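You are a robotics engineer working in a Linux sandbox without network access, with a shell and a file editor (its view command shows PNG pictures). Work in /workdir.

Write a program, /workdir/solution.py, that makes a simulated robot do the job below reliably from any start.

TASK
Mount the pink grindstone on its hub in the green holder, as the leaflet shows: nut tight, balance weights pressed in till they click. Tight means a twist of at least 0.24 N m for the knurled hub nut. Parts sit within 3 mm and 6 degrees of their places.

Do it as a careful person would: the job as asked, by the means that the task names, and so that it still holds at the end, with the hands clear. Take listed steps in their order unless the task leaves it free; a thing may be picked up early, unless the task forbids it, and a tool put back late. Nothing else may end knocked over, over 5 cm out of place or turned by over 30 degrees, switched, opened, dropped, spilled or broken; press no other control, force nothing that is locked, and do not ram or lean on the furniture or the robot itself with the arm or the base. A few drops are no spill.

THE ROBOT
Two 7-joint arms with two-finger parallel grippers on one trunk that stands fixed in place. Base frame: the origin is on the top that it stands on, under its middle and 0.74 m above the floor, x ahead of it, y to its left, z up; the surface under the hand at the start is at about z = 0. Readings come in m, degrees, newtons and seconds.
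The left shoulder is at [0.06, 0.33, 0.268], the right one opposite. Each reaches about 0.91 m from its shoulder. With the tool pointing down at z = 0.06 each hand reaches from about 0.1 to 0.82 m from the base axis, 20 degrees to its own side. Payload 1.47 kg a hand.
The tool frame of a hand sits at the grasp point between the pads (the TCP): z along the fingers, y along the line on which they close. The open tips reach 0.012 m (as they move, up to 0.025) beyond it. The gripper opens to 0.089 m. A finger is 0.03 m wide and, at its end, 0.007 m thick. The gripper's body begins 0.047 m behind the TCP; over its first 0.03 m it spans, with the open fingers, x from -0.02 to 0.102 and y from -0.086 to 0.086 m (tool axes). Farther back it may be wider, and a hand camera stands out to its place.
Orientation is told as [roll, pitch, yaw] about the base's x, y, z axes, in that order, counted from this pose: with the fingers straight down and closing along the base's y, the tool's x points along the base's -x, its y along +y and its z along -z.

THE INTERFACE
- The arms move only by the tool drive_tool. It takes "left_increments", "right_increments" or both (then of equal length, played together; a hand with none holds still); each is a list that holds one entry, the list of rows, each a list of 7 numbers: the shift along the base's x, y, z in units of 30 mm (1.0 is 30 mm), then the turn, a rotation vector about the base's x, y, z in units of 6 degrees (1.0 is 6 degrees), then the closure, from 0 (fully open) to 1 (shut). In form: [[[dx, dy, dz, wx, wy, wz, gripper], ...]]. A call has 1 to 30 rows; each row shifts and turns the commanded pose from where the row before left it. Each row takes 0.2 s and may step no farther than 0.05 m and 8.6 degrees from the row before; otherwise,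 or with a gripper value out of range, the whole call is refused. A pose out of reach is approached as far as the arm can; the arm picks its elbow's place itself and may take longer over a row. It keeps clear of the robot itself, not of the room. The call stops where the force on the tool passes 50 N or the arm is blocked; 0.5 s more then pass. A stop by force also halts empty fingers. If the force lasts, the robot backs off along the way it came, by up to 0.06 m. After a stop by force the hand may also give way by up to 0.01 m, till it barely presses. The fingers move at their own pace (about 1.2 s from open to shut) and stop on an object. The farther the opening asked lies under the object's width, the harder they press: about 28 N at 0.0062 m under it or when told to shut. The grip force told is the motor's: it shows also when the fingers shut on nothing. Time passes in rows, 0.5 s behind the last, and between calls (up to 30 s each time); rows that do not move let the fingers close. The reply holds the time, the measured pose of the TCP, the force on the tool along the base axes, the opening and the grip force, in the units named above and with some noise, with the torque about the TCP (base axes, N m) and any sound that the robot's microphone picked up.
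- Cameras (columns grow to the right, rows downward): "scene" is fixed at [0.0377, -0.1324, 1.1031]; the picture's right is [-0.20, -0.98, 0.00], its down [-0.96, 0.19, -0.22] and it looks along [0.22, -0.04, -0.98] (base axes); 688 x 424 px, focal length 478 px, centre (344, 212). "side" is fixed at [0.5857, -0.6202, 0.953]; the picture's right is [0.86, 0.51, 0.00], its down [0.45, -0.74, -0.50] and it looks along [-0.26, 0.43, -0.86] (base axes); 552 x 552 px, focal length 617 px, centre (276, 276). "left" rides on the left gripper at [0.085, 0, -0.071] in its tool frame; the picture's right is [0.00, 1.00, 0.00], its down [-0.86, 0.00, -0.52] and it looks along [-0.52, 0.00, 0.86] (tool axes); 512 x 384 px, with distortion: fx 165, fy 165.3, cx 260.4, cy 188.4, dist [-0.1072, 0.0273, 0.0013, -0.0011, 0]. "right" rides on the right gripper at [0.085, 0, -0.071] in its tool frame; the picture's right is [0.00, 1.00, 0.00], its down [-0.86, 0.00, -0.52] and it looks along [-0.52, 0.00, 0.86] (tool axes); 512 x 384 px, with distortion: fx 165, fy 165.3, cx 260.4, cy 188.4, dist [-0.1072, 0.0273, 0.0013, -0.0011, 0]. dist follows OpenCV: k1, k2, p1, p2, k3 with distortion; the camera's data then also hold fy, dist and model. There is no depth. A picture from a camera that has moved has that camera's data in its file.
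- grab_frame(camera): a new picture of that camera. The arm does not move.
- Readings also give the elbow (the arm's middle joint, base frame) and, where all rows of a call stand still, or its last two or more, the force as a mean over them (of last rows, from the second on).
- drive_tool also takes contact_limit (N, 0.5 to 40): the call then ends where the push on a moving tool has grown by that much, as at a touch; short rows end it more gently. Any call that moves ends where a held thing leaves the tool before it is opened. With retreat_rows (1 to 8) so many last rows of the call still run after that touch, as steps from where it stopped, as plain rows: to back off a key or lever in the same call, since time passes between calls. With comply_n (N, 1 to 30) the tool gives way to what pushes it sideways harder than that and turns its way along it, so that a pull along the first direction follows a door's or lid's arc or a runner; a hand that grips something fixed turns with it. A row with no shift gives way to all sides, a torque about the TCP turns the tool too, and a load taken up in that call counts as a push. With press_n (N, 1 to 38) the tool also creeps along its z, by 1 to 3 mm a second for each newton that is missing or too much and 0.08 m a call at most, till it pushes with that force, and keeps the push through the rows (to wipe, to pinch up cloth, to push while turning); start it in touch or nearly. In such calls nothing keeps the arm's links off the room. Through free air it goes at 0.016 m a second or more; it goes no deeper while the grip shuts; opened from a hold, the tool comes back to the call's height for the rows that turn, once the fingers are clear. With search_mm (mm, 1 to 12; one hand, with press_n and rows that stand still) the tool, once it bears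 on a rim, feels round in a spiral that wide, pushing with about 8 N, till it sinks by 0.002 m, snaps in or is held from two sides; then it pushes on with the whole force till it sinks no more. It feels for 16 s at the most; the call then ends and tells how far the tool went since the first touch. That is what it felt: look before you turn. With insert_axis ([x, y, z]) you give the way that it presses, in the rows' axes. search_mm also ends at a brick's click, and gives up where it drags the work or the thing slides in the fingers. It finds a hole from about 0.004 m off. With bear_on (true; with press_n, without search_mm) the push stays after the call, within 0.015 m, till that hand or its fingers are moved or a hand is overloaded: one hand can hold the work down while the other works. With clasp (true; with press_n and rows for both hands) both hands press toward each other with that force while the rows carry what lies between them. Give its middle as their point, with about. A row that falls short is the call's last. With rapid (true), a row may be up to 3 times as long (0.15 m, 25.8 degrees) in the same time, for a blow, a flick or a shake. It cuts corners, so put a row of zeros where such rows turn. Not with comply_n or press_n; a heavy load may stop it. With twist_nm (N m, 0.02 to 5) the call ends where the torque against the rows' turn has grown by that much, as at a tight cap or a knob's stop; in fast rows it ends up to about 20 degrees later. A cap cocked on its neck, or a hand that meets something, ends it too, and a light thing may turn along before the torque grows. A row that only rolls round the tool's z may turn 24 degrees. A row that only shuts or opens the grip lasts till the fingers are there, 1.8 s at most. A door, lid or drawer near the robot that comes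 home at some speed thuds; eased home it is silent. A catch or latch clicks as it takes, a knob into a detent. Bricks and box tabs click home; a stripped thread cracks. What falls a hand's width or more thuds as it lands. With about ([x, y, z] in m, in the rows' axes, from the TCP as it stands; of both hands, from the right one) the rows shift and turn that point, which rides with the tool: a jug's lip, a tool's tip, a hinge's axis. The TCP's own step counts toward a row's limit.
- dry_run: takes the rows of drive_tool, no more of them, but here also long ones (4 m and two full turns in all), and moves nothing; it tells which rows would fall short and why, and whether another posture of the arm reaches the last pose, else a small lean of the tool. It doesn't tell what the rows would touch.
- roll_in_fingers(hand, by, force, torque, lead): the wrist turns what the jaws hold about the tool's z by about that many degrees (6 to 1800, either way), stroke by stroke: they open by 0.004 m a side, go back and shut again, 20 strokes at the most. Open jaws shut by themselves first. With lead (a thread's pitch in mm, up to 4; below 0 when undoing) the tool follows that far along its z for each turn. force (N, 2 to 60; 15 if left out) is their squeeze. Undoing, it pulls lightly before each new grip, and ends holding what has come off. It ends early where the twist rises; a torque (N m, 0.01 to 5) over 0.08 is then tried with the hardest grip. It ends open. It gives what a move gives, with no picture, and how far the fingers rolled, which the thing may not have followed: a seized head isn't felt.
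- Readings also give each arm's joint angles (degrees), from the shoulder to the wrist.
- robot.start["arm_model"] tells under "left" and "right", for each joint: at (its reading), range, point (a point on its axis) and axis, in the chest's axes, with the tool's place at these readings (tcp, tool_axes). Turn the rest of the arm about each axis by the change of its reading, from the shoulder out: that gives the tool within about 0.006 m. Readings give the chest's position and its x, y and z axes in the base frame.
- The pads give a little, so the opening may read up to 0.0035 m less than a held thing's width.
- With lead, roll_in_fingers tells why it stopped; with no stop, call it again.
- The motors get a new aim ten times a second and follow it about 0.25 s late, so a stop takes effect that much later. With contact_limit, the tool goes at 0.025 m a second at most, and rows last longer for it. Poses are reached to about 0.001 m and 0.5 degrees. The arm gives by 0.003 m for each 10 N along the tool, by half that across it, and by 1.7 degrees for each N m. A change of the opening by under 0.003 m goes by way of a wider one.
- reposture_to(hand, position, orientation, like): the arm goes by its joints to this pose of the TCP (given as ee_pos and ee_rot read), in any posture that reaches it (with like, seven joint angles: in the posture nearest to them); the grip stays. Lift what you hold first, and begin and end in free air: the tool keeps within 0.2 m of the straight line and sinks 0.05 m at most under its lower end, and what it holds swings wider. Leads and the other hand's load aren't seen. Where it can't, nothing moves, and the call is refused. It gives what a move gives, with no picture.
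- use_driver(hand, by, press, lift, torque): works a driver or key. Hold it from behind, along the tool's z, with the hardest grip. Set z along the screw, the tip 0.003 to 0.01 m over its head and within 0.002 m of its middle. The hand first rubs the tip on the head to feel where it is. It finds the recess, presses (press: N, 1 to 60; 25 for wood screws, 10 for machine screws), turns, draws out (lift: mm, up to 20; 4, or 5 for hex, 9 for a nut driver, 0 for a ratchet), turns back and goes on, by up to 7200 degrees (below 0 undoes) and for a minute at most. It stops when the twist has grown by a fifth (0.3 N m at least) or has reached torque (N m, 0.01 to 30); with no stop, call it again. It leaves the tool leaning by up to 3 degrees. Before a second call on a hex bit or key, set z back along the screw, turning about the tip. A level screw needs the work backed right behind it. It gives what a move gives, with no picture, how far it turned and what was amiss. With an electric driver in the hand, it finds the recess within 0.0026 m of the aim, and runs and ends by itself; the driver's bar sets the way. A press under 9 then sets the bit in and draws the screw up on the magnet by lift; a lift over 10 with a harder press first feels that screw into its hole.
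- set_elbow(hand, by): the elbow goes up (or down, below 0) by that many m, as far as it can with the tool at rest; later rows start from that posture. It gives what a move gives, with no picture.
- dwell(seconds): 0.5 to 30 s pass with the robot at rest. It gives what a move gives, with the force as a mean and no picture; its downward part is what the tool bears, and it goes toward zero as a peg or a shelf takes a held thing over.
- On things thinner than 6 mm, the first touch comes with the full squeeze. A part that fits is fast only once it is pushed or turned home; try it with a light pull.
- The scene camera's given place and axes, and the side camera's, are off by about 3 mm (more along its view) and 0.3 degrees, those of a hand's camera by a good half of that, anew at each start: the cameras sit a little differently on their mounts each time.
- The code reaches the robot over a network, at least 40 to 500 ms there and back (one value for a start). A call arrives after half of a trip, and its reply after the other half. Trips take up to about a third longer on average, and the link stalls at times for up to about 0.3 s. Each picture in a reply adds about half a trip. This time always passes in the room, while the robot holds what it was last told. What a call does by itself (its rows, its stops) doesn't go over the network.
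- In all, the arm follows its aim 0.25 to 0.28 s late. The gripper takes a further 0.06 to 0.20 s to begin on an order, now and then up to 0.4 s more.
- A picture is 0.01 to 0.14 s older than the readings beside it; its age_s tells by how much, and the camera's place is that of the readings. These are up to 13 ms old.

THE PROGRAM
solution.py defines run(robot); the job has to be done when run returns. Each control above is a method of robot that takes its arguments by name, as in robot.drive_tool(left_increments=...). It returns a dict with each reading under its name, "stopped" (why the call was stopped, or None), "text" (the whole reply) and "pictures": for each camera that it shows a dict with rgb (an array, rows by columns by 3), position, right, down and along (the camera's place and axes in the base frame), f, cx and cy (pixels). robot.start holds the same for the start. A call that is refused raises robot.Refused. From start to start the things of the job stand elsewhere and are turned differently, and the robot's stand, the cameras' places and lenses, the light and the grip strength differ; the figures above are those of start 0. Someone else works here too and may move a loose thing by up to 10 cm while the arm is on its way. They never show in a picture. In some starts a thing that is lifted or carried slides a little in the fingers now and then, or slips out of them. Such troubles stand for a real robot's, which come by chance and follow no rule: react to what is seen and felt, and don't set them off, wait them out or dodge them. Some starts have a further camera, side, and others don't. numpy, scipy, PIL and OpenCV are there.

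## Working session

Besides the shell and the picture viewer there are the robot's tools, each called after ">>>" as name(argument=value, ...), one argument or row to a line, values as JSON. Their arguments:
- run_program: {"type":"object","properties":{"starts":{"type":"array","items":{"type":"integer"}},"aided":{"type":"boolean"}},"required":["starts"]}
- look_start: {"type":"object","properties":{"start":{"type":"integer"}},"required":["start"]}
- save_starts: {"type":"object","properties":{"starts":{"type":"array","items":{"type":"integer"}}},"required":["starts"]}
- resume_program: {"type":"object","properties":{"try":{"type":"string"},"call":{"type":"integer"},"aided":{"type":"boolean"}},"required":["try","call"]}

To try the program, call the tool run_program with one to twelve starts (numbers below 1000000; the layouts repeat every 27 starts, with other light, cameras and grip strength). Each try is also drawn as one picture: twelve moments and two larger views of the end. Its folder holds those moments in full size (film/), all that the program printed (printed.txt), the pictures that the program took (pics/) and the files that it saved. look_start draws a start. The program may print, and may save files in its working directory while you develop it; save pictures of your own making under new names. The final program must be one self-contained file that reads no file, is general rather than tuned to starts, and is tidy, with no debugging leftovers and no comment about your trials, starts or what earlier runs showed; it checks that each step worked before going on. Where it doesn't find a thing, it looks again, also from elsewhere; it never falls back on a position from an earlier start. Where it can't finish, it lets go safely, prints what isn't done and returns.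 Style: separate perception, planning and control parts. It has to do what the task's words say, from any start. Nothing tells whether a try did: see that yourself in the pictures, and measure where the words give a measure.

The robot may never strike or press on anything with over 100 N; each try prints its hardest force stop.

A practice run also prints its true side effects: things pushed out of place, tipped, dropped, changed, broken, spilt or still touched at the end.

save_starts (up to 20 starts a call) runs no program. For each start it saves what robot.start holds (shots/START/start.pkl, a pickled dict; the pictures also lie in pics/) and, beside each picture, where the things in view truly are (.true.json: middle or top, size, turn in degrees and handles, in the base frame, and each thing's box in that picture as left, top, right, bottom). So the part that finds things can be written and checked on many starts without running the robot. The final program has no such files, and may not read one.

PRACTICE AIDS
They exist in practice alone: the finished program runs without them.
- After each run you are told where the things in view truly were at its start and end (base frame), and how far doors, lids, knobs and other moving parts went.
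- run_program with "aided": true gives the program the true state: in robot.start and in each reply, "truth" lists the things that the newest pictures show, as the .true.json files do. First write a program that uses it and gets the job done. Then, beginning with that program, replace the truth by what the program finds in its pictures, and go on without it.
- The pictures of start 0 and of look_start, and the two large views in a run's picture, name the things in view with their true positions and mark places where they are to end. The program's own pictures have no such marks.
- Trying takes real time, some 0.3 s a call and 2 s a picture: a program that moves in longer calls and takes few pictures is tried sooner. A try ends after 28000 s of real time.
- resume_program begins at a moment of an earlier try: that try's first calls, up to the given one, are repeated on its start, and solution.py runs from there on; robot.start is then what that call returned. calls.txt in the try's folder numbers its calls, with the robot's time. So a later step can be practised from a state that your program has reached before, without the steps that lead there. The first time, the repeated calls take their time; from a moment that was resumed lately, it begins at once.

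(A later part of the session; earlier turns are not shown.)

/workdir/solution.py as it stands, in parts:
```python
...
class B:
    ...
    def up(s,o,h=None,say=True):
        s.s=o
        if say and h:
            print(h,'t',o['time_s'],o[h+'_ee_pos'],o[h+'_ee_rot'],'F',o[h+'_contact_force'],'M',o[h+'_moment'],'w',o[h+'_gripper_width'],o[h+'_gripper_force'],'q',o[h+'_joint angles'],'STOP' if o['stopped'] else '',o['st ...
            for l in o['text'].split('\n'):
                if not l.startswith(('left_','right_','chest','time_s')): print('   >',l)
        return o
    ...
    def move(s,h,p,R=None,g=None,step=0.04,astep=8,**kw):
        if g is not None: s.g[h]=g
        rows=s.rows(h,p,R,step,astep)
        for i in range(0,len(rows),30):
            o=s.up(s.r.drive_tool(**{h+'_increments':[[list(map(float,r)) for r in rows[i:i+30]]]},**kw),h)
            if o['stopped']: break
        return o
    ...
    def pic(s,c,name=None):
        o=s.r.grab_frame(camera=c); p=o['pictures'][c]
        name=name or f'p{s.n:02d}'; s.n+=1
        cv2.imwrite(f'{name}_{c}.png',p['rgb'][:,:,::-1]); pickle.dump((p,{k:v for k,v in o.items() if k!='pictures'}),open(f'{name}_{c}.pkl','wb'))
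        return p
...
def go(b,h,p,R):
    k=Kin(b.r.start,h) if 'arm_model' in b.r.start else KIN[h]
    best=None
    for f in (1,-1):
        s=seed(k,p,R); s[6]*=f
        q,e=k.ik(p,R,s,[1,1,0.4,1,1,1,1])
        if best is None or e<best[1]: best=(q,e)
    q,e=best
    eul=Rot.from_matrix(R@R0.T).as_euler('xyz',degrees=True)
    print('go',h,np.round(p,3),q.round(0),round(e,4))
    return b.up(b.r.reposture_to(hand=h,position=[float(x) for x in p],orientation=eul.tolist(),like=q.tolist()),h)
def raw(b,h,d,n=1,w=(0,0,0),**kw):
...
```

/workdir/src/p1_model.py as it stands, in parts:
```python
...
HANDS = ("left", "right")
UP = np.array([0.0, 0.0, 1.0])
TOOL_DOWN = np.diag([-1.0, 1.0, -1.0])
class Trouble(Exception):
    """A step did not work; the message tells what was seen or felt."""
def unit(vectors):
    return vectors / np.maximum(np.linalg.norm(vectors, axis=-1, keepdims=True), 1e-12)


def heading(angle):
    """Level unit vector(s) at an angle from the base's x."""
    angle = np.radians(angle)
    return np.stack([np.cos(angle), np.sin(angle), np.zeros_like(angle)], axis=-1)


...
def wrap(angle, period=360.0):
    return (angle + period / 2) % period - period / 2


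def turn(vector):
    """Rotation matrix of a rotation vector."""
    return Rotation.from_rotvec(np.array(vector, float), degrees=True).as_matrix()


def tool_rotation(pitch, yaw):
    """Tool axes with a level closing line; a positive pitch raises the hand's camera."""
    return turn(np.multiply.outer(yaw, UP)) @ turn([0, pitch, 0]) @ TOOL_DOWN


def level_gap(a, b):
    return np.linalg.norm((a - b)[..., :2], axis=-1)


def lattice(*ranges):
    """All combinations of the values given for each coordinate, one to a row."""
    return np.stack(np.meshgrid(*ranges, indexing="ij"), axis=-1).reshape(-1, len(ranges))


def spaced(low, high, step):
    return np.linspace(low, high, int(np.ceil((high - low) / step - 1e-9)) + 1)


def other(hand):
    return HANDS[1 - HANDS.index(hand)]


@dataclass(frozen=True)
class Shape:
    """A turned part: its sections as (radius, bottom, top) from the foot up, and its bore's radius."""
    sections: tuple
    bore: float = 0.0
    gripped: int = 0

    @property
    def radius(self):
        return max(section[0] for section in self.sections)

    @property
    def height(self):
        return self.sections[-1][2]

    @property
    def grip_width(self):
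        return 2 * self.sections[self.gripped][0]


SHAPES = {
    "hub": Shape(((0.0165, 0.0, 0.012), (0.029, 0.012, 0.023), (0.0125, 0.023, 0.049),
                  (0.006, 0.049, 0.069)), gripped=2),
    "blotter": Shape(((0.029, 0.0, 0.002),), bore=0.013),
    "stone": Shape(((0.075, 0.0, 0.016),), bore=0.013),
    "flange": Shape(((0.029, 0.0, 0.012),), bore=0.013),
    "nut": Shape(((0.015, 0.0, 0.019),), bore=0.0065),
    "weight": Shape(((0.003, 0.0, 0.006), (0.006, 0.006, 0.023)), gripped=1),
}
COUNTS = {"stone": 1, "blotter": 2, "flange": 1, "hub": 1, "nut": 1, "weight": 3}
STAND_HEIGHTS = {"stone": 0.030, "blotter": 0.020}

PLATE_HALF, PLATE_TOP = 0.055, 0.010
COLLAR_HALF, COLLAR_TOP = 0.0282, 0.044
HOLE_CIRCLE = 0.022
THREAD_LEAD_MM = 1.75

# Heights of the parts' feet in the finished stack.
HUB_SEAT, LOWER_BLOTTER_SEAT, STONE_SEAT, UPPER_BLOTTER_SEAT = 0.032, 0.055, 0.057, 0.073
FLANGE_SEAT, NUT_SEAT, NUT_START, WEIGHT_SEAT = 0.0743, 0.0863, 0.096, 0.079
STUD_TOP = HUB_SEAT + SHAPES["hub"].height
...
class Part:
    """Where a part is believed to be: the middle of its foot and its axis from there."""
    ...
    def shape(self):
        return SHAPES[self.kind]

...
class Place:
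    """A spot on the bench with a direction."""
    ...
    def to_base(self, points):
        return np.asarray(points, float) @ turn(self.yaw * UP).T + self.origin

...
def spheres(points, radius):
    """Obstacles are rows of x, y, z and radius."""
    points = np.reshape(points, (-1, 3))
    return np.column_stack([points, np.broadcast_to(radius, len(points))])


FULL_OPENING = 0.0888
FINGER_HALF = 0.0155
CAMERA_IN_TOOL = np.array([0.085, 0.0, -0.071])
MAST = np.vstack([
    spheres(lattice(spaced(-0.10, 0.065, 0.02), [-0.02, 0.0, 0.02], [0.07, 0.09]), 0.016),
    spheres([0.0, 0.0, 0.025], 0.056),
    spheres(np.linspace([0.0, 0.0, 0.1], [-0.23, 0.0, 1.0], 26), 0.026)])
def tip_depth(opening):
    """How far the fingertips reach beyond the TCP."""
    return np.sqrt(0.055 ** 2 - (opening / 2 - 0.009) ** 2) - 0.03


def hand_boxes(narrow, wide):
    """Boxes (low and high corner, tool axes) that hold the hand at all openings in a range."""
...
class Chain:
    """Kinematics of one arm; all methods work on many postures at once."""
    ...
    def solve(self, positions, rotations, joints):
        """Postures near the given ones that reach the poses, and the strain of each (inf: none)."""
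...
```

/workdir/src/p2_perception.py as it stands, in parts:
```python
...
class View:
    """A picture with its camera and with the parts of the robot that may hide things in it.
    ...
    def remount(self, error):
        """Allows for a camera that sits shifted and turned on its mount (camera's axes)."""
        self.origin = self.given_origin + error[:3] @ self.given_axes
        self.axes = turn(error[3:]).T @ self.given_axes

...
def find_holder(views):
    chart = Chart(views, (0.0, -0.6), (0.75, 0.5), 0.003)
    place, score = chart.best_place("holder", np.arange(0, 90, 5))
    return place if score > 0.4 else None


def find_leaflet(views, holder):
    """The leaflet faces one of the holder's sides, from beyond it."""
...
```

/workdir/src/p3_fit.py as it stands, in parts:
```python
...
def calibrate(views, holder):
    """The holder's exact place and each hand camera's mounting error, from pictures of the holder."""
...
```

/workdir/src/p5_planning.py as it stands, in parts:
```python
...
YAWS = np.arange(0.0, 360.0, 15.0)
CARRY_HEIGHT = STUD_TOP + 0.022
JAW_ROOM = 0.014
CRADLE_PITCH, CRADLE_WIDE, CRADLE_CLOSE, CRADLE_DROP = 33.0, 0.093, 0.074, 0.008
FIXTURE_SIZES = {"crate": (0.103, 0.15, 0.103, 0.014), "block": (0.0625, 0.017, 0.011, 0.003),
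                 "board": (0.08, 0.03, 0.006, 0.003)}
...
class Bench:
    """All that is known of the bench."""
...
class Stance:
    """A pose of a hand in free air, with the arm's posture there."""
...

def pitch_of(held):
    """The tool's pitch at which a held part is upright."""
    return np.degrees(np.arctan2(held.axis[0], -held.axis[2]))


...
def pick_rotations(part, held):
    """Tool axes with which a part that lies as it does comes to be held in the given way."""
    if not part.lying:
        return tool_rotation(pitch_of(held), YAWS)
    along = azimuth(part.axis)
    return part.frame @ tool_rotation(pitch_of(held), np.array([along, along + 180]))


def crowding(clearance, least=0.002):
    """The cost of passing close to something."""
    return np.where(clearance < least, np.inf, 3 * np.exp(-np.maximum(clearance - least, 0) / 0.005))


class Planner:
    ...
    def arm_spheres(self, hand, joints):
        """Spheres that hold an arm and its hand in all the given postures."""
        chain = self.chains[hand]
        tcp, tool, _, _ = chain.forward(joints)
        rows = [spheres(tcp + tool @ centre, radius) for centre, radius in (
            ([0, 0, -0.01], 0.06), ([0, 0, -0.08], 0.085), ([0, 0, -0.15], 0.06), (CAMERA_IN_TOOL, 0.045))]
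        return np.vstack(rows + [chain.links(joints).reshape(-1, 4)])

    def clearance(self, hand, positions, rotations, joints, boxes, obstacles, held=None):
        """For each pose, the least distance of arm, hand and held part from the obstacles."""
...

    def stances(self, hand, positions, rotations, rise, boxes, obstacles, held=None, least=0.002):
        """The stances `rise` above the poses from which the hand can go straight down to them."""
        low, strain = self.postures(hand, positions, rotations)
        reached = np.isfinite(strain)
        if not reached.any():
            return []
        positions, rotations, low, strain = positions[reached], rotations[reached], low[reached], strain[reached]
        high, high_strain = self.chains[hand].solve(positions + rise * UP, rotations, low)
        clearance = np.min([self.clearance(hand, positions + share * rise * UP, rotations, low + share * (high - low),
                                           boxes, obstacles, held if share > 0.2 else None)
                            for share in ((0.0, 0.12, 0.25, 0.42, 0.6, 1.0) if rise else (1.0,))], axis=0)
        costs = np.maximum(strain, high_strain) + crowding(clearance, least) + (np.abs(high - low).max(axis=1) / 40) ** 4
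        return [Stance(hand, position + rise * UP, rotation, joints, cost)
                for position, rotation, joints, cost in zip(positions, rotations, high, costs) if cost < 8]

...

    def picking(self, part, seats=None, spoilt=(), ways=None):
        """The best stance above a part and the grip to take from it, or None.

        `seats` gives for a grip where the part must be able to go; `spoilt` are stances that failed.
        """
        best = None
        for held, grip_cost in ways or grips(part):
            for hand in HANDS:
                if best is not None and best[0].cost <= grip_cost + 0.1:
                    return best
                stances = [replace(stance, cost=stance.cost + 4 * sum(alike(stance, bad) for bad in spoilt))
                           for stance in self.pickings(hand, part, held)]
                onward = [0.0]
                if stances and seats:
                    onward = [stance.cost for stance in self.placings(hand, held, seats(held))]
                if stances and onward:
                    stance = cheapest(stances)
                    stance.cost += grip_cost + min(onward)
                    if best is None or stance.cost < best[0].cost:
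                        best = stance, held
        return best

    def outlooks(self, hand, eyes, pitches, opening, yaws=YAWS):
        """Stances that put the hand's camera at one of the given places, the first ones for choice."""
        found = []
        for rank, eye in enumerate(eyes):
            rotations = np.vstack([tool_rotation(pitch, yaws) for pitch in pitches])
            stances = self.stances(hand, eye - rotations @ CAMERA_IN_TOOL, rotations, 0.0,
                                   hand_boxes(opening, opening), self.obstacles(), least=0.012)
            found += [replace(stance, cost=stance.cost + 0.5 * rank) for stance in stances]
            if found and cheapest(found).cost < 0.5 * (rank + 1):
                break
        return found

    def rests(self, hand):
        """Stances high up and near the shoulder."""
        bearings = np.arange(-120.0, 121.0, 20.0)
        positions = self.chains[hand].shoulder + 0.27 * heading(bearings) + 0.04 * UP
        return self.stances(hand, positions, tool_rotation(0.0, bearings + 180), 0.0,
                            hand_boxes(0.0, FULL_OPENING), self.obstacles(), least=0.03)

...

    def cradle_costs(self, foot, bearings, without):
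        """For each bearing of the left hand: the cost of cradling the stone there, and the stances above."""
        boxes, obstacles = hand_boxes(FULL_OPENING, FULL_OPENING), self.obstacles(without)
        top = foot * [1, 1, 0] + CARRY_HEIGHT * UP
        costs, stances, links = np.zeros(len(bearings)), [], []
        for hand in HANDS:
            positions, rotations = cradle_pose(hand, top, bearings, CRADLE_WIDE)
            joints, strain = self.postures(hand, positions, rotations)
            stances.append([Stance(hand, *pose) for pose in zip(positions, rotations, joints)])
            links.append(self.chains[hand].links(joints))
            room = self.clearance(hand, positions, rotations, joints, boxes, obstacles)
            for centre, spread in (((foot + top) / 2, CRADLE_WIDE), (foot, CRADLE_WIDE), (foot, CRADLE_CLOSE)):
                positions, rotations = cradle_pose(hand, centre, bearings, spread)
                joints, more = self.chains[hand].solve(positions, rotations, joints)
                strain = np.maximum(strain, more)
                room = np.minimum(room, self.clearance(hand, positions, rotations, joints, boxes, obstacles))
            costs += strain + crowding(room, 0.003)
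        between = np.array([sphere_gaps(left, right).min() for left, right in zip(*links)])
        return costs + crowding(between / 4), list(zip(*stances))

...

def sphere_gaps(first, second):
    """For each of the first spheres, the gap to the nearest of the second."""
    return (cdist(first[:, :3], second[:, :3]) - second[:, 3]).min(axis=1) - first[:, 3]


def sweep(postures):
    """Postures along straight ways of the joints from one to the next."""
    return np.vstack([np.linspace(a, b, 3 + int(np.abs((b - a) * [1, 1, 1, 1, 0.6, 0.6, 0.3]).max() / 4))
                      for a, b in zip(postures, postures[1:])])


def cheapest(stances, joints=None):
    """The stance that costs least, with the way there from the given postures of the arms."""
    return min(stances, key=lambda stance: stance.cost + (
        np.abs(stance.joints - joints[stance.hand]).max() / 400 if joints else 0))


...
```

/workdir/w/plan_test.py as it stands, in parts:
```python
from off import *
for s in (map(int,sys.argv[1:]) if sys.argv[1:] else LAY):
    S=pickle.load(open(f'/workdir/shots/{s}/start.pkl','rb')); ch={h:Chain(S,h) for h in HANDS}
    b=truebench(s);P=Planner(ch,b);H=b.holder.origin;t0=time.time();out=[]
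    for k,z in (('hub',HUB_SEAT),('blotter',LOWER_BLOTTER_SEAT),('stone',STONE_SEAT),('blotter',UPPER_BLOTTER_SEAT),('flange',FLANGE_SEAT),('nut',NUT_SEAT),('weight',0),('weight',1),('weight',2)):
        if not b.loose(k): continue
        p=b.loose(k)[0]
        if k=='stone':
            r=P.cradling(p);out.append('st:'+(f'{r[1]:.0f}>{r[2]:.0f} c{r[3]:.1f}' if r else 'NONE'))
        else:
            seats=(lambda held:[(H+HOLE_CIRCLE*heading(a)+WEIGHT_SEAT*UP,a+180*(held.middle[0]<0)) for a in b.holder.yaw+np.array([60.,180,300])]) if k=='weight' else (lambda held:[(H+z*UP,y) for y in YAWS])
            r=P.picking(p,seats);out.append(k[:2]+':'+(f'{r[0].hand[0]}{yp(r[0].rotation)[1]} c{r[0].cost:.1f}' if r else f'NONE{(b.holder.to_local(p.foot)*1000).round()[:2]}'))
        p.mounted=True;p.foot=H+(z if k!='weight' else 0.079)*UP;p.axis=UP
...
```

```bash
cd /workdir/src && python3 - <<'E'
import re
s=open('p5_planning.py').read()
a=s.index('    def cradle_costs');b=s.index('def sphere_gaps')
s=s[:a]+'''    def cradle_costs(self, cradle, foot, obstacles):
        """The cost of holding the stone at a place, for each pair of the cradle's bearings."""
        boxes, top = hand_boxes(cradle.opening, cradle.opening), carried(foot)
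        costs, links = [], []
        for hand in HANDS:
            joints, strain = self.postures(hand, *cradle.pose(hand, top, cradle.free_gap))
            room = np.inf
            for share, gap in ((1.0, cradle.free_gap), (0.4, cradle.free_gap), (0.0, cradle.free_gap), (0.0, 0.0)):
                positions, rotations = cradle.pose(hand, foot + share * (top - foot), gap)
                joints, more = self.chains[hand].solve(positions, rotations, joints)
                strain = np.maximum(strain, more)
                room = np.minimum(room, self.clearance(hand, positions, rotations, joints, boxes, obstacles))
            costs.append(strain + crowding(room))
            links.append(self.chains[hand].links(joints))
        between = np.array([[sphere_gaps(left, right).min() for right in links[1]] for left in links[0]])
        return costs[0][:, None] + costs[1] + crowding(between / 4)

    def cradling(self, stone, spoilt=()):
        """The best way to take the stone to the holder between both hands, or None."""
        bearings = np.arange(0.0, 181.0, 5.0)
        stack = [part for part in self.bench.parts if part.mounted]
        seat = self.bench.holder.origin + (STONE_SEAT - 0.006) * UP
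        best, best_cost = None, 16.0
        for (touch, extra), opening in itertools.product(((-0.005, 0.0), (0.007, 3.5)), (0.085, 0.068, 0.052)):
            if best_cost < extra + 1.5:
                break
            cradle = Cradle(opening, touch, {"left": bearings, "right": bearings + 180})
            stance_angle = cradle.half_angle - np.abs(bearings[:, None] - bearings) / 2
            taking = (self.cradle_costs(cradle, stone.foot, self.obstacles([stone])) + extra
                      + np.where(stance_angle > 10, (np.maximum(32 - stance_angle, 0) / 12) ** 2, np.inf)
                      + np.abs(bearings[:, None] - bearings) / 20)
            for bad in spoilt:
                taking[np.abs(bearings - bad.bearings["left"]) < 12] += 4
            setting = self.cradle_costs(cradle, seat, self.obstacles(stack + [stone]))
            setting = np.pad(setting, len(bearings), constant_values=np.inf)
            for steps in range(-14, 15):
                window = slice(len(bearings) + steps, 2 * len(bearings) + steps)
                costs = taking + setting[window, window] + abs(steps) / 7
                if costs.min() < best_cost:
                    left, right = bearings[list(np.unravel_index(costs.argmin(), costs.shape))]
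                    best = Cradle(opening, touch, {"left": left, "right": right + 180}, 5.0 * steps)
                    best_cost = costs.min()
        return best

    def stance_at(self, hand, position, rotation):
        return Stance(hand, position, rotation, self.postures(hand, position[None], rotation[None])[0][0])


'''+s[b:]
s=s.replace("CRADLE_PITCH, CRADLE_WIDE, CRADLE_CLOSE, CRADLE_DROP = 33.0, 0.093, 0.074, 0.008\n","LIFT_OFF = 0.008\nCRADLE_PITCH = 33.0\n")
s=s.replace('''def pitch_of(held):''','''@dataclass
class Cradle:
    """How both hands hold the stone, which is too wide for one: the open fingers slope in towards it.

    `touch` is the height of the fingertips' corners over the stone's underside. Below zero the stone
    lies on the fingers; above zero, for where there is no room beneath, they clasp its side.
    """
    opening: float
    touch: float
    bearings: dict
    swing: float = 0.0

    @property
    def half_angle(self):
        return np.degrees(np.arcsin(self.opening / SHAPES["stone"].grip_width))

    @property
    def underlap(self):
        return max(-self.touch, 0) * np.tan(np.radians(CRADLE_PITCH))

    @property
    def free_gap(self):
        return self.underlap + 0.005

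    def pose(self, hand, foot, gap, swung=0.0):
        """A hand's pose at `gap` from a stone, after the share `swung` of the swing."""
        bearing = self.bearings[hand] + swung * self.swing
        rotation = tool_rotation(CRADLE_PITCH, bearing)
        reach = SHAPES["stone"].radius * np.cos(np.radians(self.half_angle)) - self.underlap + gap
        corner = [FINGER_HALF, 0.0, tip_depth(self.opening)]
        return foot + reach * heading(bearing) + self.touch * UP - rotation @ corner, rotation


def carried(foot):
    """The point over a place at the height at which parts are carried."""
    return foot * [1, 1, 0] + CARRY_HEIGHT * UP


def backing(rotations, rise):
    """The way back along the fingers that raises the hand by so much."""
    return rotations[..., 2] * rise / np.minimum(rotations[..., 2:, 2], -0.4)


def pitch_of(held):''')
a=s.index('    def stances(');b=s.index('    def picking(')
s=s[:a]+'''    def stances(self, hand, positions, rotations, ways, boxes, obstacles, held=None, least=0.002):
        """The stances at `ways` from the poses from which the hand can go straight to them."""
        low, strain = self.postures(hand, positions, rotations)
        reached = np.isfinite(strain)
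        if not reached.any():
            return []
        positions, rotations, ways, low, strain = (
            values[reached] for values in (positions, rotations, ways + 0 * positions, low, strain))
        high, high_strain = self.chains[hand].solve(positions + ways, rotations, low)
        room = np.min([self.clearance(hand, positions + share * ways, rotations, low + share * (high - low),
                                      boxes, obstacles, held if share > 0.1 else None)
                       for share in ((0.0, 0.12, 0.25, 0.42, 0.6, 1.0) if ways.any() else (0.0,))], axis=0)
        costs = np.maximum(strain, high_strain) + crowding(room, least) + (np.abs(high - low).max(axis=1) / 50) ** 4
        return [Stance(hand, *entry) for entry in zip(positions + ways, rotations, high, costs) if entry[-1] < 8]

    def placings(self, hand, held, seats):
        """Stances above the seats (foot and tool yaw) from which a held part can be set down upright."""
        feet, yaws = (np.array(column) for column in zip(*seats))
        rotations = tool_rotation(pitch_of(held), yaws)
        width, obstacles = held.shape.grip_width, self.obstacles()
        if feet[0, 2] > PLATE_TOP:
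            obstacles = self.obstacles([part for part in self.bench.parts if part.mounted])
            obstacles = obstacles[level_gap(obstacles[:, :3], self.bench.holder.origin) > 0.045]
        return self.stances(hand, feet - rotations @ held.foot, rotations, carried(feet) - feet,
                            hand_boxes(width, width + JAW_ROOM), obstacles)

    def pickings(self, hand, part, held):
        rotations = pick_rotations(part, held)
        width = part.shape.grip_width
        return self.stances(hand, part.foot - rotations @ held.foot, rotations,
                            backing(rotations, max(CARRY_HEIGHT - part.foot[2], 0.05)),
                            hand_boxes(width, width + JAW_ROOM), self.obstacles([part]), held)

'''+s[b:]
s=s.replace("rotations @ CAMERA_IN_TOOL, rotations, 0.0,","rotations @ CAMERA_IN_TOOL, rotations, np.zeros(3),").replace("bearings + 180), 0.0,","bearings + 180), np.zeros(3),")
open('p5_planning.py','w').write(s)
s=open('p1_model.py').read()
s=s.replace("spaced(-0.10, 0.065, 0.02), [-0.02, 0.0, 0.02], [0.07, 0.09]","spaced(-0.10, 0.061, 0.02), [-0.017, 0.0, 0.017], [0.07, 0.088]")
open('p1_model.py','w').write(s)
E
cat > p6_control.py <<'E'


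# ======================================================================================
# Control: the robot's moves and readings
# ======================================================================================

ROW_SECONDS, ROW_SHIFT, ROW_TURN, MOST_ROWS = 0.2, 0.03, 6.0, 30


def eased(count):
    """Shares of a way, row by row, that start and end gently and then rest for a row."""
    share = np.append(np.arange(1, count + 1) / count, 1.0)
    return share * share * (3 - 2 * share)


class Rig:
    """The robot with its latest readings."""

    def __init__(self, robot):
        self.robot, self.state = robot, robot.start
        self.chains = {hand: Chain(robot.start, hand) for hand in HANDS}
        self.asked_opening = {hand: self.opening(hand) for hand in HANDS}
        self.mount_errors, self.bench_colours = {}, {}
        self.sounds = []

    def position(self, hand):
        return np.array(self.state[hand + "_ee_pos"])

    def rotation(self, hand):
        return Rotation.from_euler("xyz", self.state[hand + "_ee_rot"], degrees=True).as_matrix() @ TOOL_DOWN

    def opening(self, hand):
        return float(np.clip(self.state[hand + "_gripper_width"], 0, FULL_OPENING))

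    def force(self, hand):
        return np.array(self.state[hand + "_contact_force"])

    def moment(self, hand):
        return np.array(self.state[hand + "_moment"])

    def joints(self):
        return {hand: np.array(self.state[hand + "_joint angles"]) for hand in HANDS}

    def stance(self, hand):
        return Stance(hand, self.position(hand), self.rotation(hand), self.joints()[hand])

    def call(self, control, **arguments):
        """Calls a control, keeps its readings and sounds, and gives its reply."""
        reply = getattr(self.robot, control)(**arguments)
        self.state = {**self.state, **reply}
        self.sounds += [line for line in reply["text"].splitlines() if line.startswith("heard")]
        return reply

    def view(self, camera, picture):
        links = np.vstack([MAST] + [np.vstack([self.chains[hand].column, self.chains[hand].links(joints)[0]])
                                    for hand, joints in self.joints().items()])
        hands = [(self.position(hand), self.rotation(hand), hand_boxes(self.opening(hand), self.opening(hand)))
                 for hand in HANDS]
        view = View(camera, picture, links, hands, self.bench_colours.get(camera))
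        self.bench_colours[camera] = view.bench_colour
        view.remount(self.mount_errors.get(camera, np.zeros(6)))
        return view

    def look(self, camera):
        return self.view(camera, self.call("grab_frame", camera=camera)["pictures"][camera])

    def rest(self, seconds=0.5):
        self.call("dwell", seconds=seconds)

    def rows(self, hand, positions, rotations):
        """The rows that take a hand from where it is through the given poses."""
        positions = np.vstack([self.position(hand), positions])
        rotations = np.concatenate([self.rotation(hand)[None], rotations])
        turns = Rotation.from_matrix(rotations[1:] @ rotations[:-1].transpose(0, 2, 1)).as_rotvec(degrees=True)
        closure = np.full(len(turns), 1 - self.asked_opening[hand] / FULL_OPENING)
        return np.column_stack([np.diff(positions, axis=0) / ROW_SHIFT, turns / ROW_TURN, closure]).tolist()

    def follow(self, paths, **options):
        """Takes each hand along its path of poses; gives the reason if that was stopped."""
        rows = {hand: self.rows(hand, *path) for hand, path in paths.items()}
        for first in range(0, len(next(iter(rows.values()))), MOST_ROWS):
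            batch = {hand + "_increments": [rows[hand][first:first + MOST_ROWS]] for hand in rows}
            stopped = self.call("drive_tool", **batch, **options)["stopped"]
            if stopped:
                return stopped
        return None

    def line(self, hand, position, rotation, shares):
        start, axes = self.position(hand), self.rotation(hand)
        twist = np.zeros(3) if rotation is None else Rotation.from_matrix(rotation @ axes.T).as_rotvec(degrees=True)
        return start + np.outer(shares, position - start), turn(np.outer(shares, twist)) @ axes

    def move(self, hand, position, rotation=None, speed=0.1, **options):
        """A straight move that starts and ends gently."""
        angle = 0.0 if rotation is None else Rotation.from_matrix(rotation @ self.rotation(hand).T).magnitude()
        count = max(np.linalg.norm(position - self.position(hand)) / (speed * ROW_SECONDS), np.degrees(angle) / 4.5)
        return self.follow({hand: self.line(hand, position, rotation, eased(int(count) + 2))}, **options)

    def shift(self, hand, way, **options):
        return self.move(hand, self.position(hand) + way, **options)

    def feel(self, hands, way, force, speed=0.008):
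        """Moves hands at an even pace till a touch; tells whether there was one."""
        count = int(np.linalg.norm(way) / (speed * ROW_SECONDS)) + 1
        shares = np.arange(1, count + 1) / count
        paths = {hand: self.line(hand, self.position(hand) + way, None, shares) for hand in hands}
        return self.follow(paths, contact_limit=force) is not None

    def stand(self, hand, count, **options):
        """Rows that do not move."""
        return self.follow({hand: self.line(hand, self.position(hand), None, np.ones(count))}, **options)

    def set_opening(self, hand, opening):
        opening = float(np.clip(opening, 0, FULL_OPENING))
        if abs(opening - self.asked_opening[hand]) > 1e-4:
            self.asked_opening[hand] = opening
            self.stand(hand, 1)

    def reaches(self, hand, position, rotation):
        """Whether the robot itself finds a straight move within its reach."""
        rows = self.rows(hand, *self.line(hand, position, rotation, np.linspace(0.1, 1, 10)))
        return "every row is in reach" in self.robot.dry_run(**{hand + "_increments": [rows]})["text"]

    def reposture(self, stance):
        """Goes to a stance by the joints; tells whether the robot took that on."""
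        angles = Rotation.from_matrix(stance.rotation @ TOOL_DOWN).as_euler("xyz", degrees=True)
        try:
            self.call("reposture_to", hand=stance.hand, position=stance.position.tolist(),
                      orientation=angles.tolist(), like=stance.joints.tolist())
        except self.robot.Refused:
            return False
        return True


class Pilot:
    """Takes the arms from stance to stance, and keeps track of what they hold."""

    def __init__(self, rig, planner):
        self.rig, self.planner = rig, planner
        self.held = dict.fromkeys(HANDS)

    def go(self, goal, other_stays=False):
        hand, rig = goal.hand, self.rig
        for _ in range(3):
            idle = self.planner.arm_spheres(other(hand), rig.joints()[other(hand)])
            routes = self.planner.routes(rig.stance(hand), goal, rig.opening(hand), self.held[hand],
                                         idle if other_stays else idle[:0])
            for route in itertools.islice(routes, 12):
                if not other_stays:
                    postures = sweep([rig.joints()[hand]] + [stance.joints for stance in route])
                    swept = self.planner.arm_spheres(hand, postures)
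                    self.make_way(other(hand), np.vstack([swept, swept - [0, 0, 0.1, 0]]))
                if rig.reposture(route[0]):
                    if all(self.is_at(before) and rig.reposture(stance) for before, stance in zip(route, route[1:])):
                        if self.is_at(goal):
                            return
                    break
            if self.held[hand] is not None and not self.holds(hand):
                return
        raise Trouble(f"the {hand} arm finds no way to {goal.position.round(3)}")

    def is_at(self, stance):
        return np.linalg.norm(self.rig.position(stance.hand) - stance.position) < 0.01

    def holds(self, hand):
        """Whether the opening still fits the held part."""
        return abs(self.rig.opening(hand) - self.held[hand].shape.grip_width + 0.0005) < 0.002

    def make_way(self, hand, needed):
        """Moves an idle arm aside if it is near the space that the other one needs."""
        def room(stance):
            return sphere_gaps(self.planner.arm_spheres(hand, stance.joints), needed).min()

        present = self.rig.stance(hand)
        if room(present) < 0.06:
            rests = [replace(rest, cost=rest.cost - 30 * min(room(rest), 0.2)) for rest in self.planner.rests(hand)]
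            best = cheapest(rests, self.rig.joints())
            if room(best) > room(present) + 0.01:
                self.go(best, other_stays=True)
E
cd ../w && cat > build.sh <<'E'
#!/bin/bash
cd /workdir; cat src/p[0-9]*.py "$@" > solution.py; python3 -m py_compile solution.py && wc -l solution.py
E
chmod +x build.sh
cat > dbg.py <<'E'

# ---- development wrapper ----
import pickle, time, traceback
np.set_printoptions(precision=4, suppress=True, linewidth=200)
DBG = {'n': 0, 'calls': 0, 'truth': {}, 'tag': ''}
_call, _view = Rig.call, Rig.view
def _dcall(self, control, **a):
    t0 = time.time()
    try:
        r = _call(self, control, **a)
    except self.robot.Refused as e:
        print('   REFUSED', control, a if control != 'drive_tool' else '', str(e)[:300]); raise
    DBG['calls'] += 1
    if control == 'grab_frame':
        DBG['truth'] = r.get('truth')
        return r
    hs = [h for h in HANDS if h + '_increments' in a or a.get('hand') == h]
    for h in hs:
        print(f"   {r['time_s']:6.1f} {control[:5]} {h[0]}", {k: v for k, v in a.items() if not k.endswith('ments') and k not in ('hand', 'position', 'orientation', 'like', 'about')} or '',
              r[h + '_ee_pos'], r[h + '_ee_rot'], 'F', r[h + '_contact_force'], 'Mz', r[h + '_moment'][2], 'w', r[h + '_gripper_width'], r[h + '_gripper_force'],
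              ('dq%.0f' % np.abs(np.array(a['like']) - r[h + '_joint angles']).max()) if 'like' in a else '', 'STOP ' + r['stopped'] if r['stopped'] else '')
    for l in r['text'].split('\n'):
        if l and not l.startswith(('left_', 'right_', 'chest', 'time_s', 'stopped')) and 'joints allow' not in l: print('      >', l[:250])
    return r
def _dview(self, camera, picture):
    v = _view(self, camera, picture)
    truth = DBG['truth'] if DBG['calls'] else self.robot.start.get('truth')
    v.id = DBG['n']; DBG['n'] += 1; v.truth = truth
    p = {k: x for k, x in picture.items() if k != 'rgb'}; p['png'] = cv2.imencode('.png', picture['rgb'])[1].tobytes()
    pickle.dump(dict(camera=camera, picture=p, links=v.links, hands=v.hands, colour=v.bench_colour, error=self.mount_errors.get(camera), truth=truth, tag=DBG['tag'], time=self.state['time_s']), open(f'v{v.id:03d}.pkl', 'wb'))
    print(f'   view {v.id} {camera} {DBG["tag"]}')
    return v
Rig.call, Rig.view = _dcall, _dview
KIND = {'wheel hub': 'hub', 'blue card blotter': 'blotter', 'pink grindstone': 'stone', 'outer flange': 'flange', 'knurled hub nut': 'nut', 'brass balance weight': 'weight'}
def truepart(t):
    k = KIND[t['name']]; c = np.array(t['centre'])
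    if t['tilt'] > 45:
        ax = heading(float(t['yaw'])); return Part(k, c - ax * SHAPES[k].height / 2, ax)
    return Part(k, np.array([c[0], c[1], t['foot_top_z'][0]]))
E
cat > collect.py <<'E'

def run(robot):
    print('real', time.time())
    rig = Rig(robot)
    views = [rig.view(c, p) for c, p in robot.start['pictures'].items()]
    holder = find_holder(views); leaflet = find_leaflet(views, holder)
    holder.yaw = leaflet.yaw + wrap(holder.yaw - leaflet.yaw, 90)
    bench = Bench(holder, leaflet); planner = Planner(rig.chains, bench); pilot = Pilot(rig, planner)
    bench.stands.append(spheres(holder.to_base(lattice(spaced(-0.3, 0.45, 0.04), spaced(-0.6, 0.6, 0.04), [0.06])), 0.02))
    bench.stands.append(spheres(holder.to_base(lattice(spaced(0.2, 0.45, 0.04), spaced(-0.6, 0.6, 0.04), [0.1])), 0.02))
    for hand, sides in (('left', (0.38, 0.2)), ('right', (-0.33, -0.17))):
        toward = unit((rig.chains[hand].shoulder - holder.origin) * [1, 1, 0])
        DBG['tag'] = 'survey'
        for side in sides:
            eyes = holder.to_base([[d, side * k, 0.27] for d, k in ((-0.04, 1), (0.03, 1), (-0.04, 0.8), (0.08, 0.8), (0, 0.5))])
            pilot.go(cheapest(planner.outlooks(hand, eyes, (5, 20), FULL_OPENING), rig.joints())); rig.rest()
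            views.append(rig.look(hand))
        DBG['tag'] = 'calib'
        st = planner.stances(hand, np.tile(holder.origin + 0.12 * UP, (24, 1)), tool_rotation(0, YAWS), np.zeros(3), hand_boxes(FULL_OPENING, FULL_OPENING), planner.obstacles(), least=0.012)
        q7 = rig.joints()[hand][6]
        for want in np.sign(q7) * np.array([120, 0, -120]):
            pilot.go(min(st, key=lambda s: abs(s.joints[6] - want))); rig.rest()
            views.append(rig.look(hand))
        DBG['tag'] = 'fixed'
        views.append(rig.look('scene'))
    bench.holder, rig.mount_errors = calibrate(views, holder)
    print('CALIB', bench.holder, rig.mount_errors)
    pickle.dump(dict(holder=(bench.holder.origin, bench.holder.yaw), leaflet=(leaflet.origin, leaflet.yaw), errors=rig.mount_errors), open('calib.pkl', 'wb'))
    T = {}
    for v in views:
        for t in v.truth: T[t['name'], tuple(np.round(np.array(t['centre'][:2]) / 0.002))] = t
    bench.stands = []
    bench.fixtures['crate'] = Place(holder.to_base([0.338, -0.41, 0]), holder.yaw + 3)
    for t in T.values():
        n = t['name'].split()[-1]
        if t['name'] in KIND and all(level_gap(p.middle, np.array(t['centre'])) > 0.005 for p in bench.parts): bench.parts.append(truepart(t))
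        if n in ('block', 'board'): bench.fixtures[n] = Place(np.array([*t['centre'][:2], 0]), t['yaw'])
    for part in bench.parts:
        if part.kind == 'stone': continue
        plan = planner.picking(part)
        print('PART', part, plan and plan[0])
        if not plan: continue
        stance, held = plan; hand = stance.hand
        rig.set_opening(hand, part.shape.grip_width + JAW_ROOM)
        pilot.go(stance); rig.rest()
        DBG['tag'] = 'hover ' + part.kind; rig.look(hand)
        grasp = part.foot - stance.rotation @ held.foot
        if not rig.reaches(hand, grasp, stance.rotation):
            print('NOREACH', robot.dry_run(**{hand + '_increments': [rig.rows(hand, *rig.line(hand, grasp, stance.rotation, np.linspace(0.1, 1, 10)))]})['text']); continue
        rig.move(hand, grasp + backing(stance.rotation, 0.05 if part.kind == 'hub' else 0.035), stance.rotation)
        DBG['tag'] = 'near ' + part.kind; rig.look(hand)
        rig.move(hand, stance.position, stance.rotation)
    print('real', time.time())
E
./build.sh w/dbg.py w/collect.py
sed -i "s/r=P.cradling(p);out.append.*/r=P.cradling(p);out.append('st:'+(f\"{r.opening} {r.touch} {r.bearings['left']},{r.bearings['right']-180} {r.swing}\" if r else 'NONE'))/" plan_test.py; python3 plan_test.py | cut -c1-200
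```

```text
1333 solution.py
0 hu:l0 c0.0 | bl:r0 c1.1 | st:0.068 -0.005 55.0,55.0 25.0 | bl:r0 c1.1 | fl:l0 c0.0 | nu:r0 c0.1 | we:l0 c0.1 | we:r-28 c1.9 | we:r40 c6.7 6
1 hu:r15 c1.3 | bl:r0 c1.1 | st:0.085 -0.005 110.0,110.0 0.0 | bl:r0 c1.1 | fl:r-15 c0.4 | nu:l15 c0.4 | we:l0 c0.6 | we:r0 c0.0 | we:l0 c0.1 7
2 hu:l0 c0.2 | bl:r0 c1.1 | st:0.068 -0.005 105.0,105.0 20.0 | bl:r0 c1.1 | fl:r0 c0.0 | nu:l0 c0.1 | we:l0 c0.0 | we:l0 c0.1 | we:l0 c0.3 5
3 hu:r15 c0.4 | bl:l0 c1.1 | st:0.085 0.007 165.0,140.0 10.0 | bl:r0 c1.1 | fl:l0 c0.1 | nu:l0 c0.0 | we:r0 c0.2 | we:l0 c0.0 | we:r0 c0.1 6
4 hu:r15 c0.4 | bl:l0 c1.1 | st:0.068 -0.005 160.0,150.0 0.0 | bl:r0 c1.1 | fl:r0 c0.0 | nu:r0 c0.4 | we:r-15 c1.1 | we:r0 c0.1 | we:l-15 c0.5 5
5 hu:l0 c0.0 | bl:r0 c1.1 | st:0.085 -0.005 120.0,120.0 0.0 | bl:r0 c1.1 | fl:l-15 c0.5 | nu:l0 c0.0 | we:l0 c0.1 | we:l0 c0.0 | we:l0 c0.1 4
6 hu:l0 c0.0 | bl:r0 c1.1 | st:0.068 -0.005 65.0,65.0 10.0 | bl:r0 c1.1 | fl:r0 c0.2 | nu:l0 c0.0 | we:l0 c0.0 | we:r0 c0.4 | we:l0 c0.1 4
7 hu:l0 c0.0 | bl:l0 c1.1 | st:0.085 -0.005 110.0,110.0 15.0 | bl:r0 c1.1 | fl:r0 c0.0 | nu:l15 c0.4 | we:l0 c0.5 | we:l0 c0.0 | we:l0 c0.1 6
8 hu:l0 c0.1 | bl:r0 c1.1 | st:0.052 -0.005 115.0,115.0 10.0 | bl:r0 c1.1 | fl:r0 c0.1 | nu:l0 c0.0 | we:l0 c0.0 | we:l0 c0.3 | we:r0 c0.1 5
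9 hu:l0 c0.0 | bl:r0 c1.1 | st:0.085 -0.005 120.0,130.0 0.0 | bl:r0 c1.1 | fl:l0 c0.0 | nu:r0 c0.0 | we:l0 c0.0 | we:l0 c0.3 | we:l15 c0.8 6
10 hu:r0 c0.1 | bl:r0 c1.1 | st:0.085 -0.005 105.0,105.0 20.0 | bl:r0 c1.1 | fl:r0 c0.0 | nu:l0 c0.0 | we:l0 c1.6 | we:l0 c0.0 | we:l0 c0.0 4
11 hu:r0 c0.0 | bl:r0 c1.1 | st:0.085 -0.005 105.0,105.0 15.0 | bl:l0 c1.1 | fl:l0 c0.7 | nu:r0 c0.0 | we:l0 c0.0 | we:r0 c0.0 | we:r0 c0.2 4
12 hu:l-15 c0.5 | bl:l0 c1.1 | st:0.085 0.007 75.0,75.0 0.0 | bl:l0 c1.1 | fl:l0 c0.1 | nu:l15 c0.4 | we:l0 c0.3 | we:l0 c0.1 | we:r0 c0.0 7
13 hu:r15 c0.4 | bl:l0 c1.1 | st:0.068 -0.005 140.0,140.0 -15.0 | bl:r0 c1.1 | fl:r0 c0.0 | nu:l0 c0.2 | we:l28 c2.6 | we:r0 c0.4 | we:l15 c2.9 7
15 hu:l0 c0.0 | bl:r-15 c0.5 | st:0.085 -0.005 120.0,120.0 0.0 | bl:l0 c0.1 | fl:l0 c0.2 | nu:l15 c1.3 | we:l0 c0.0 | we:l15 c1.4 | we:l0 c0.2 5
16 hu:r15 c0.4 | bl:r0 c1.1 | st:0.085 -0.005 100.0,100.0 15.0 | bl:r0 c1.1 | fl:l0 c0.0 | nu:l0 c0.2 | we:r-15 c0.7 | we:r0 c0.4 | we:NONE[83. -7.] 6
17 hu:l0 c0.0 | bl:r0 c1.1 | st:0.068 -0.005 155.0,155.0 -35.0 | bl:r0 c1.1 | fl:l15 c0.4 | nu:l0 c1.5 | we:l0 c0.1 | we:r-15 c1.0 | we:r0 c0.1 7
18 hu:r0 c0.4 | bl:l0 c1.1 | st:0.085 -0.005 120.0,120.0 0.0 | bl:l0 c1.1 | fl:l-15 c0.4 | nu:l0 c0.0 | we:l0 c0.0 | we:r0 c0.0 | we:r0 c0.1 5
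19 hu:l0 c0.2 | bl:r15 c0.5 | st:0.085 0.007 95.0,95.0 20.0 | bl:r0 c0.0 | fl:l0 c2.6 | nu:r0 c0.1 | we:r-15 c0.6 | we:l0 c0.1 | we:r0 c0.0 6
20 hu:l0 c0.3 | bl:r-15 c0.5 | st:0.085 -0.005 120.0,120.0 0.0 | bl:r0 c0.0 | fl:l-15 c2.1 | nu:l15 c1.8 | we:r0 c0.1 | we:r-15 c0.7 | we:r0 c0.3 6
21 hu:l0 c0.1 | bl:l0 c1.2 | st:0.068 -0.005 65.0,70.0 10.0 | bl:r0 c1.1 | fl:r15 c0.4 | nu:r0 c0.0 | we:l0 c0.7 | we:l-15 c0.6 | we:l0 c0.3 7
22 hu:r0 c0.1 | bl:l0 c1.1 | st:0.085 -0.005 65.0,70.0 10.0 | bl:l0 c1.1 | fl:l0 c0.0 | nu:l0 c0.5 | we:l0 c0.0 | we:l0 c0.3 6
23 hu:l0 c0.0 | bl:r0 c1.1 | st:0.085 -0.005 125.0,130.0 -5.0 | bl:r0 c1.1 | fl:l0 c0.1 | nu:r0 c0.1 | we:l15 c0.5 | we:l0 c0.0 | we:r0 c0.0 4
24 hu:l0 c0.1 | bl:r0 c1.1 | st:0.068 -0.005 130.0,130.0 -10.0 | bl:r0 c1.1 | fl:r-15 c0.5 | nu:l0 c0.1 | we:r-15 c0.6 | we:r0 c0.2 | we:r0 c0.1 6
26 hu:l15 c0.4 | bl:r0 c1.1 | st:0.085 -0.005 75.0,75.0 0.0 | bl:r0 c1.1 | fl:r-15 c1.4 | nu:r0 c0.1 | we:NONE[-181. -237.] | we:l0 c0.3 | we:r0 c0.1 5
```

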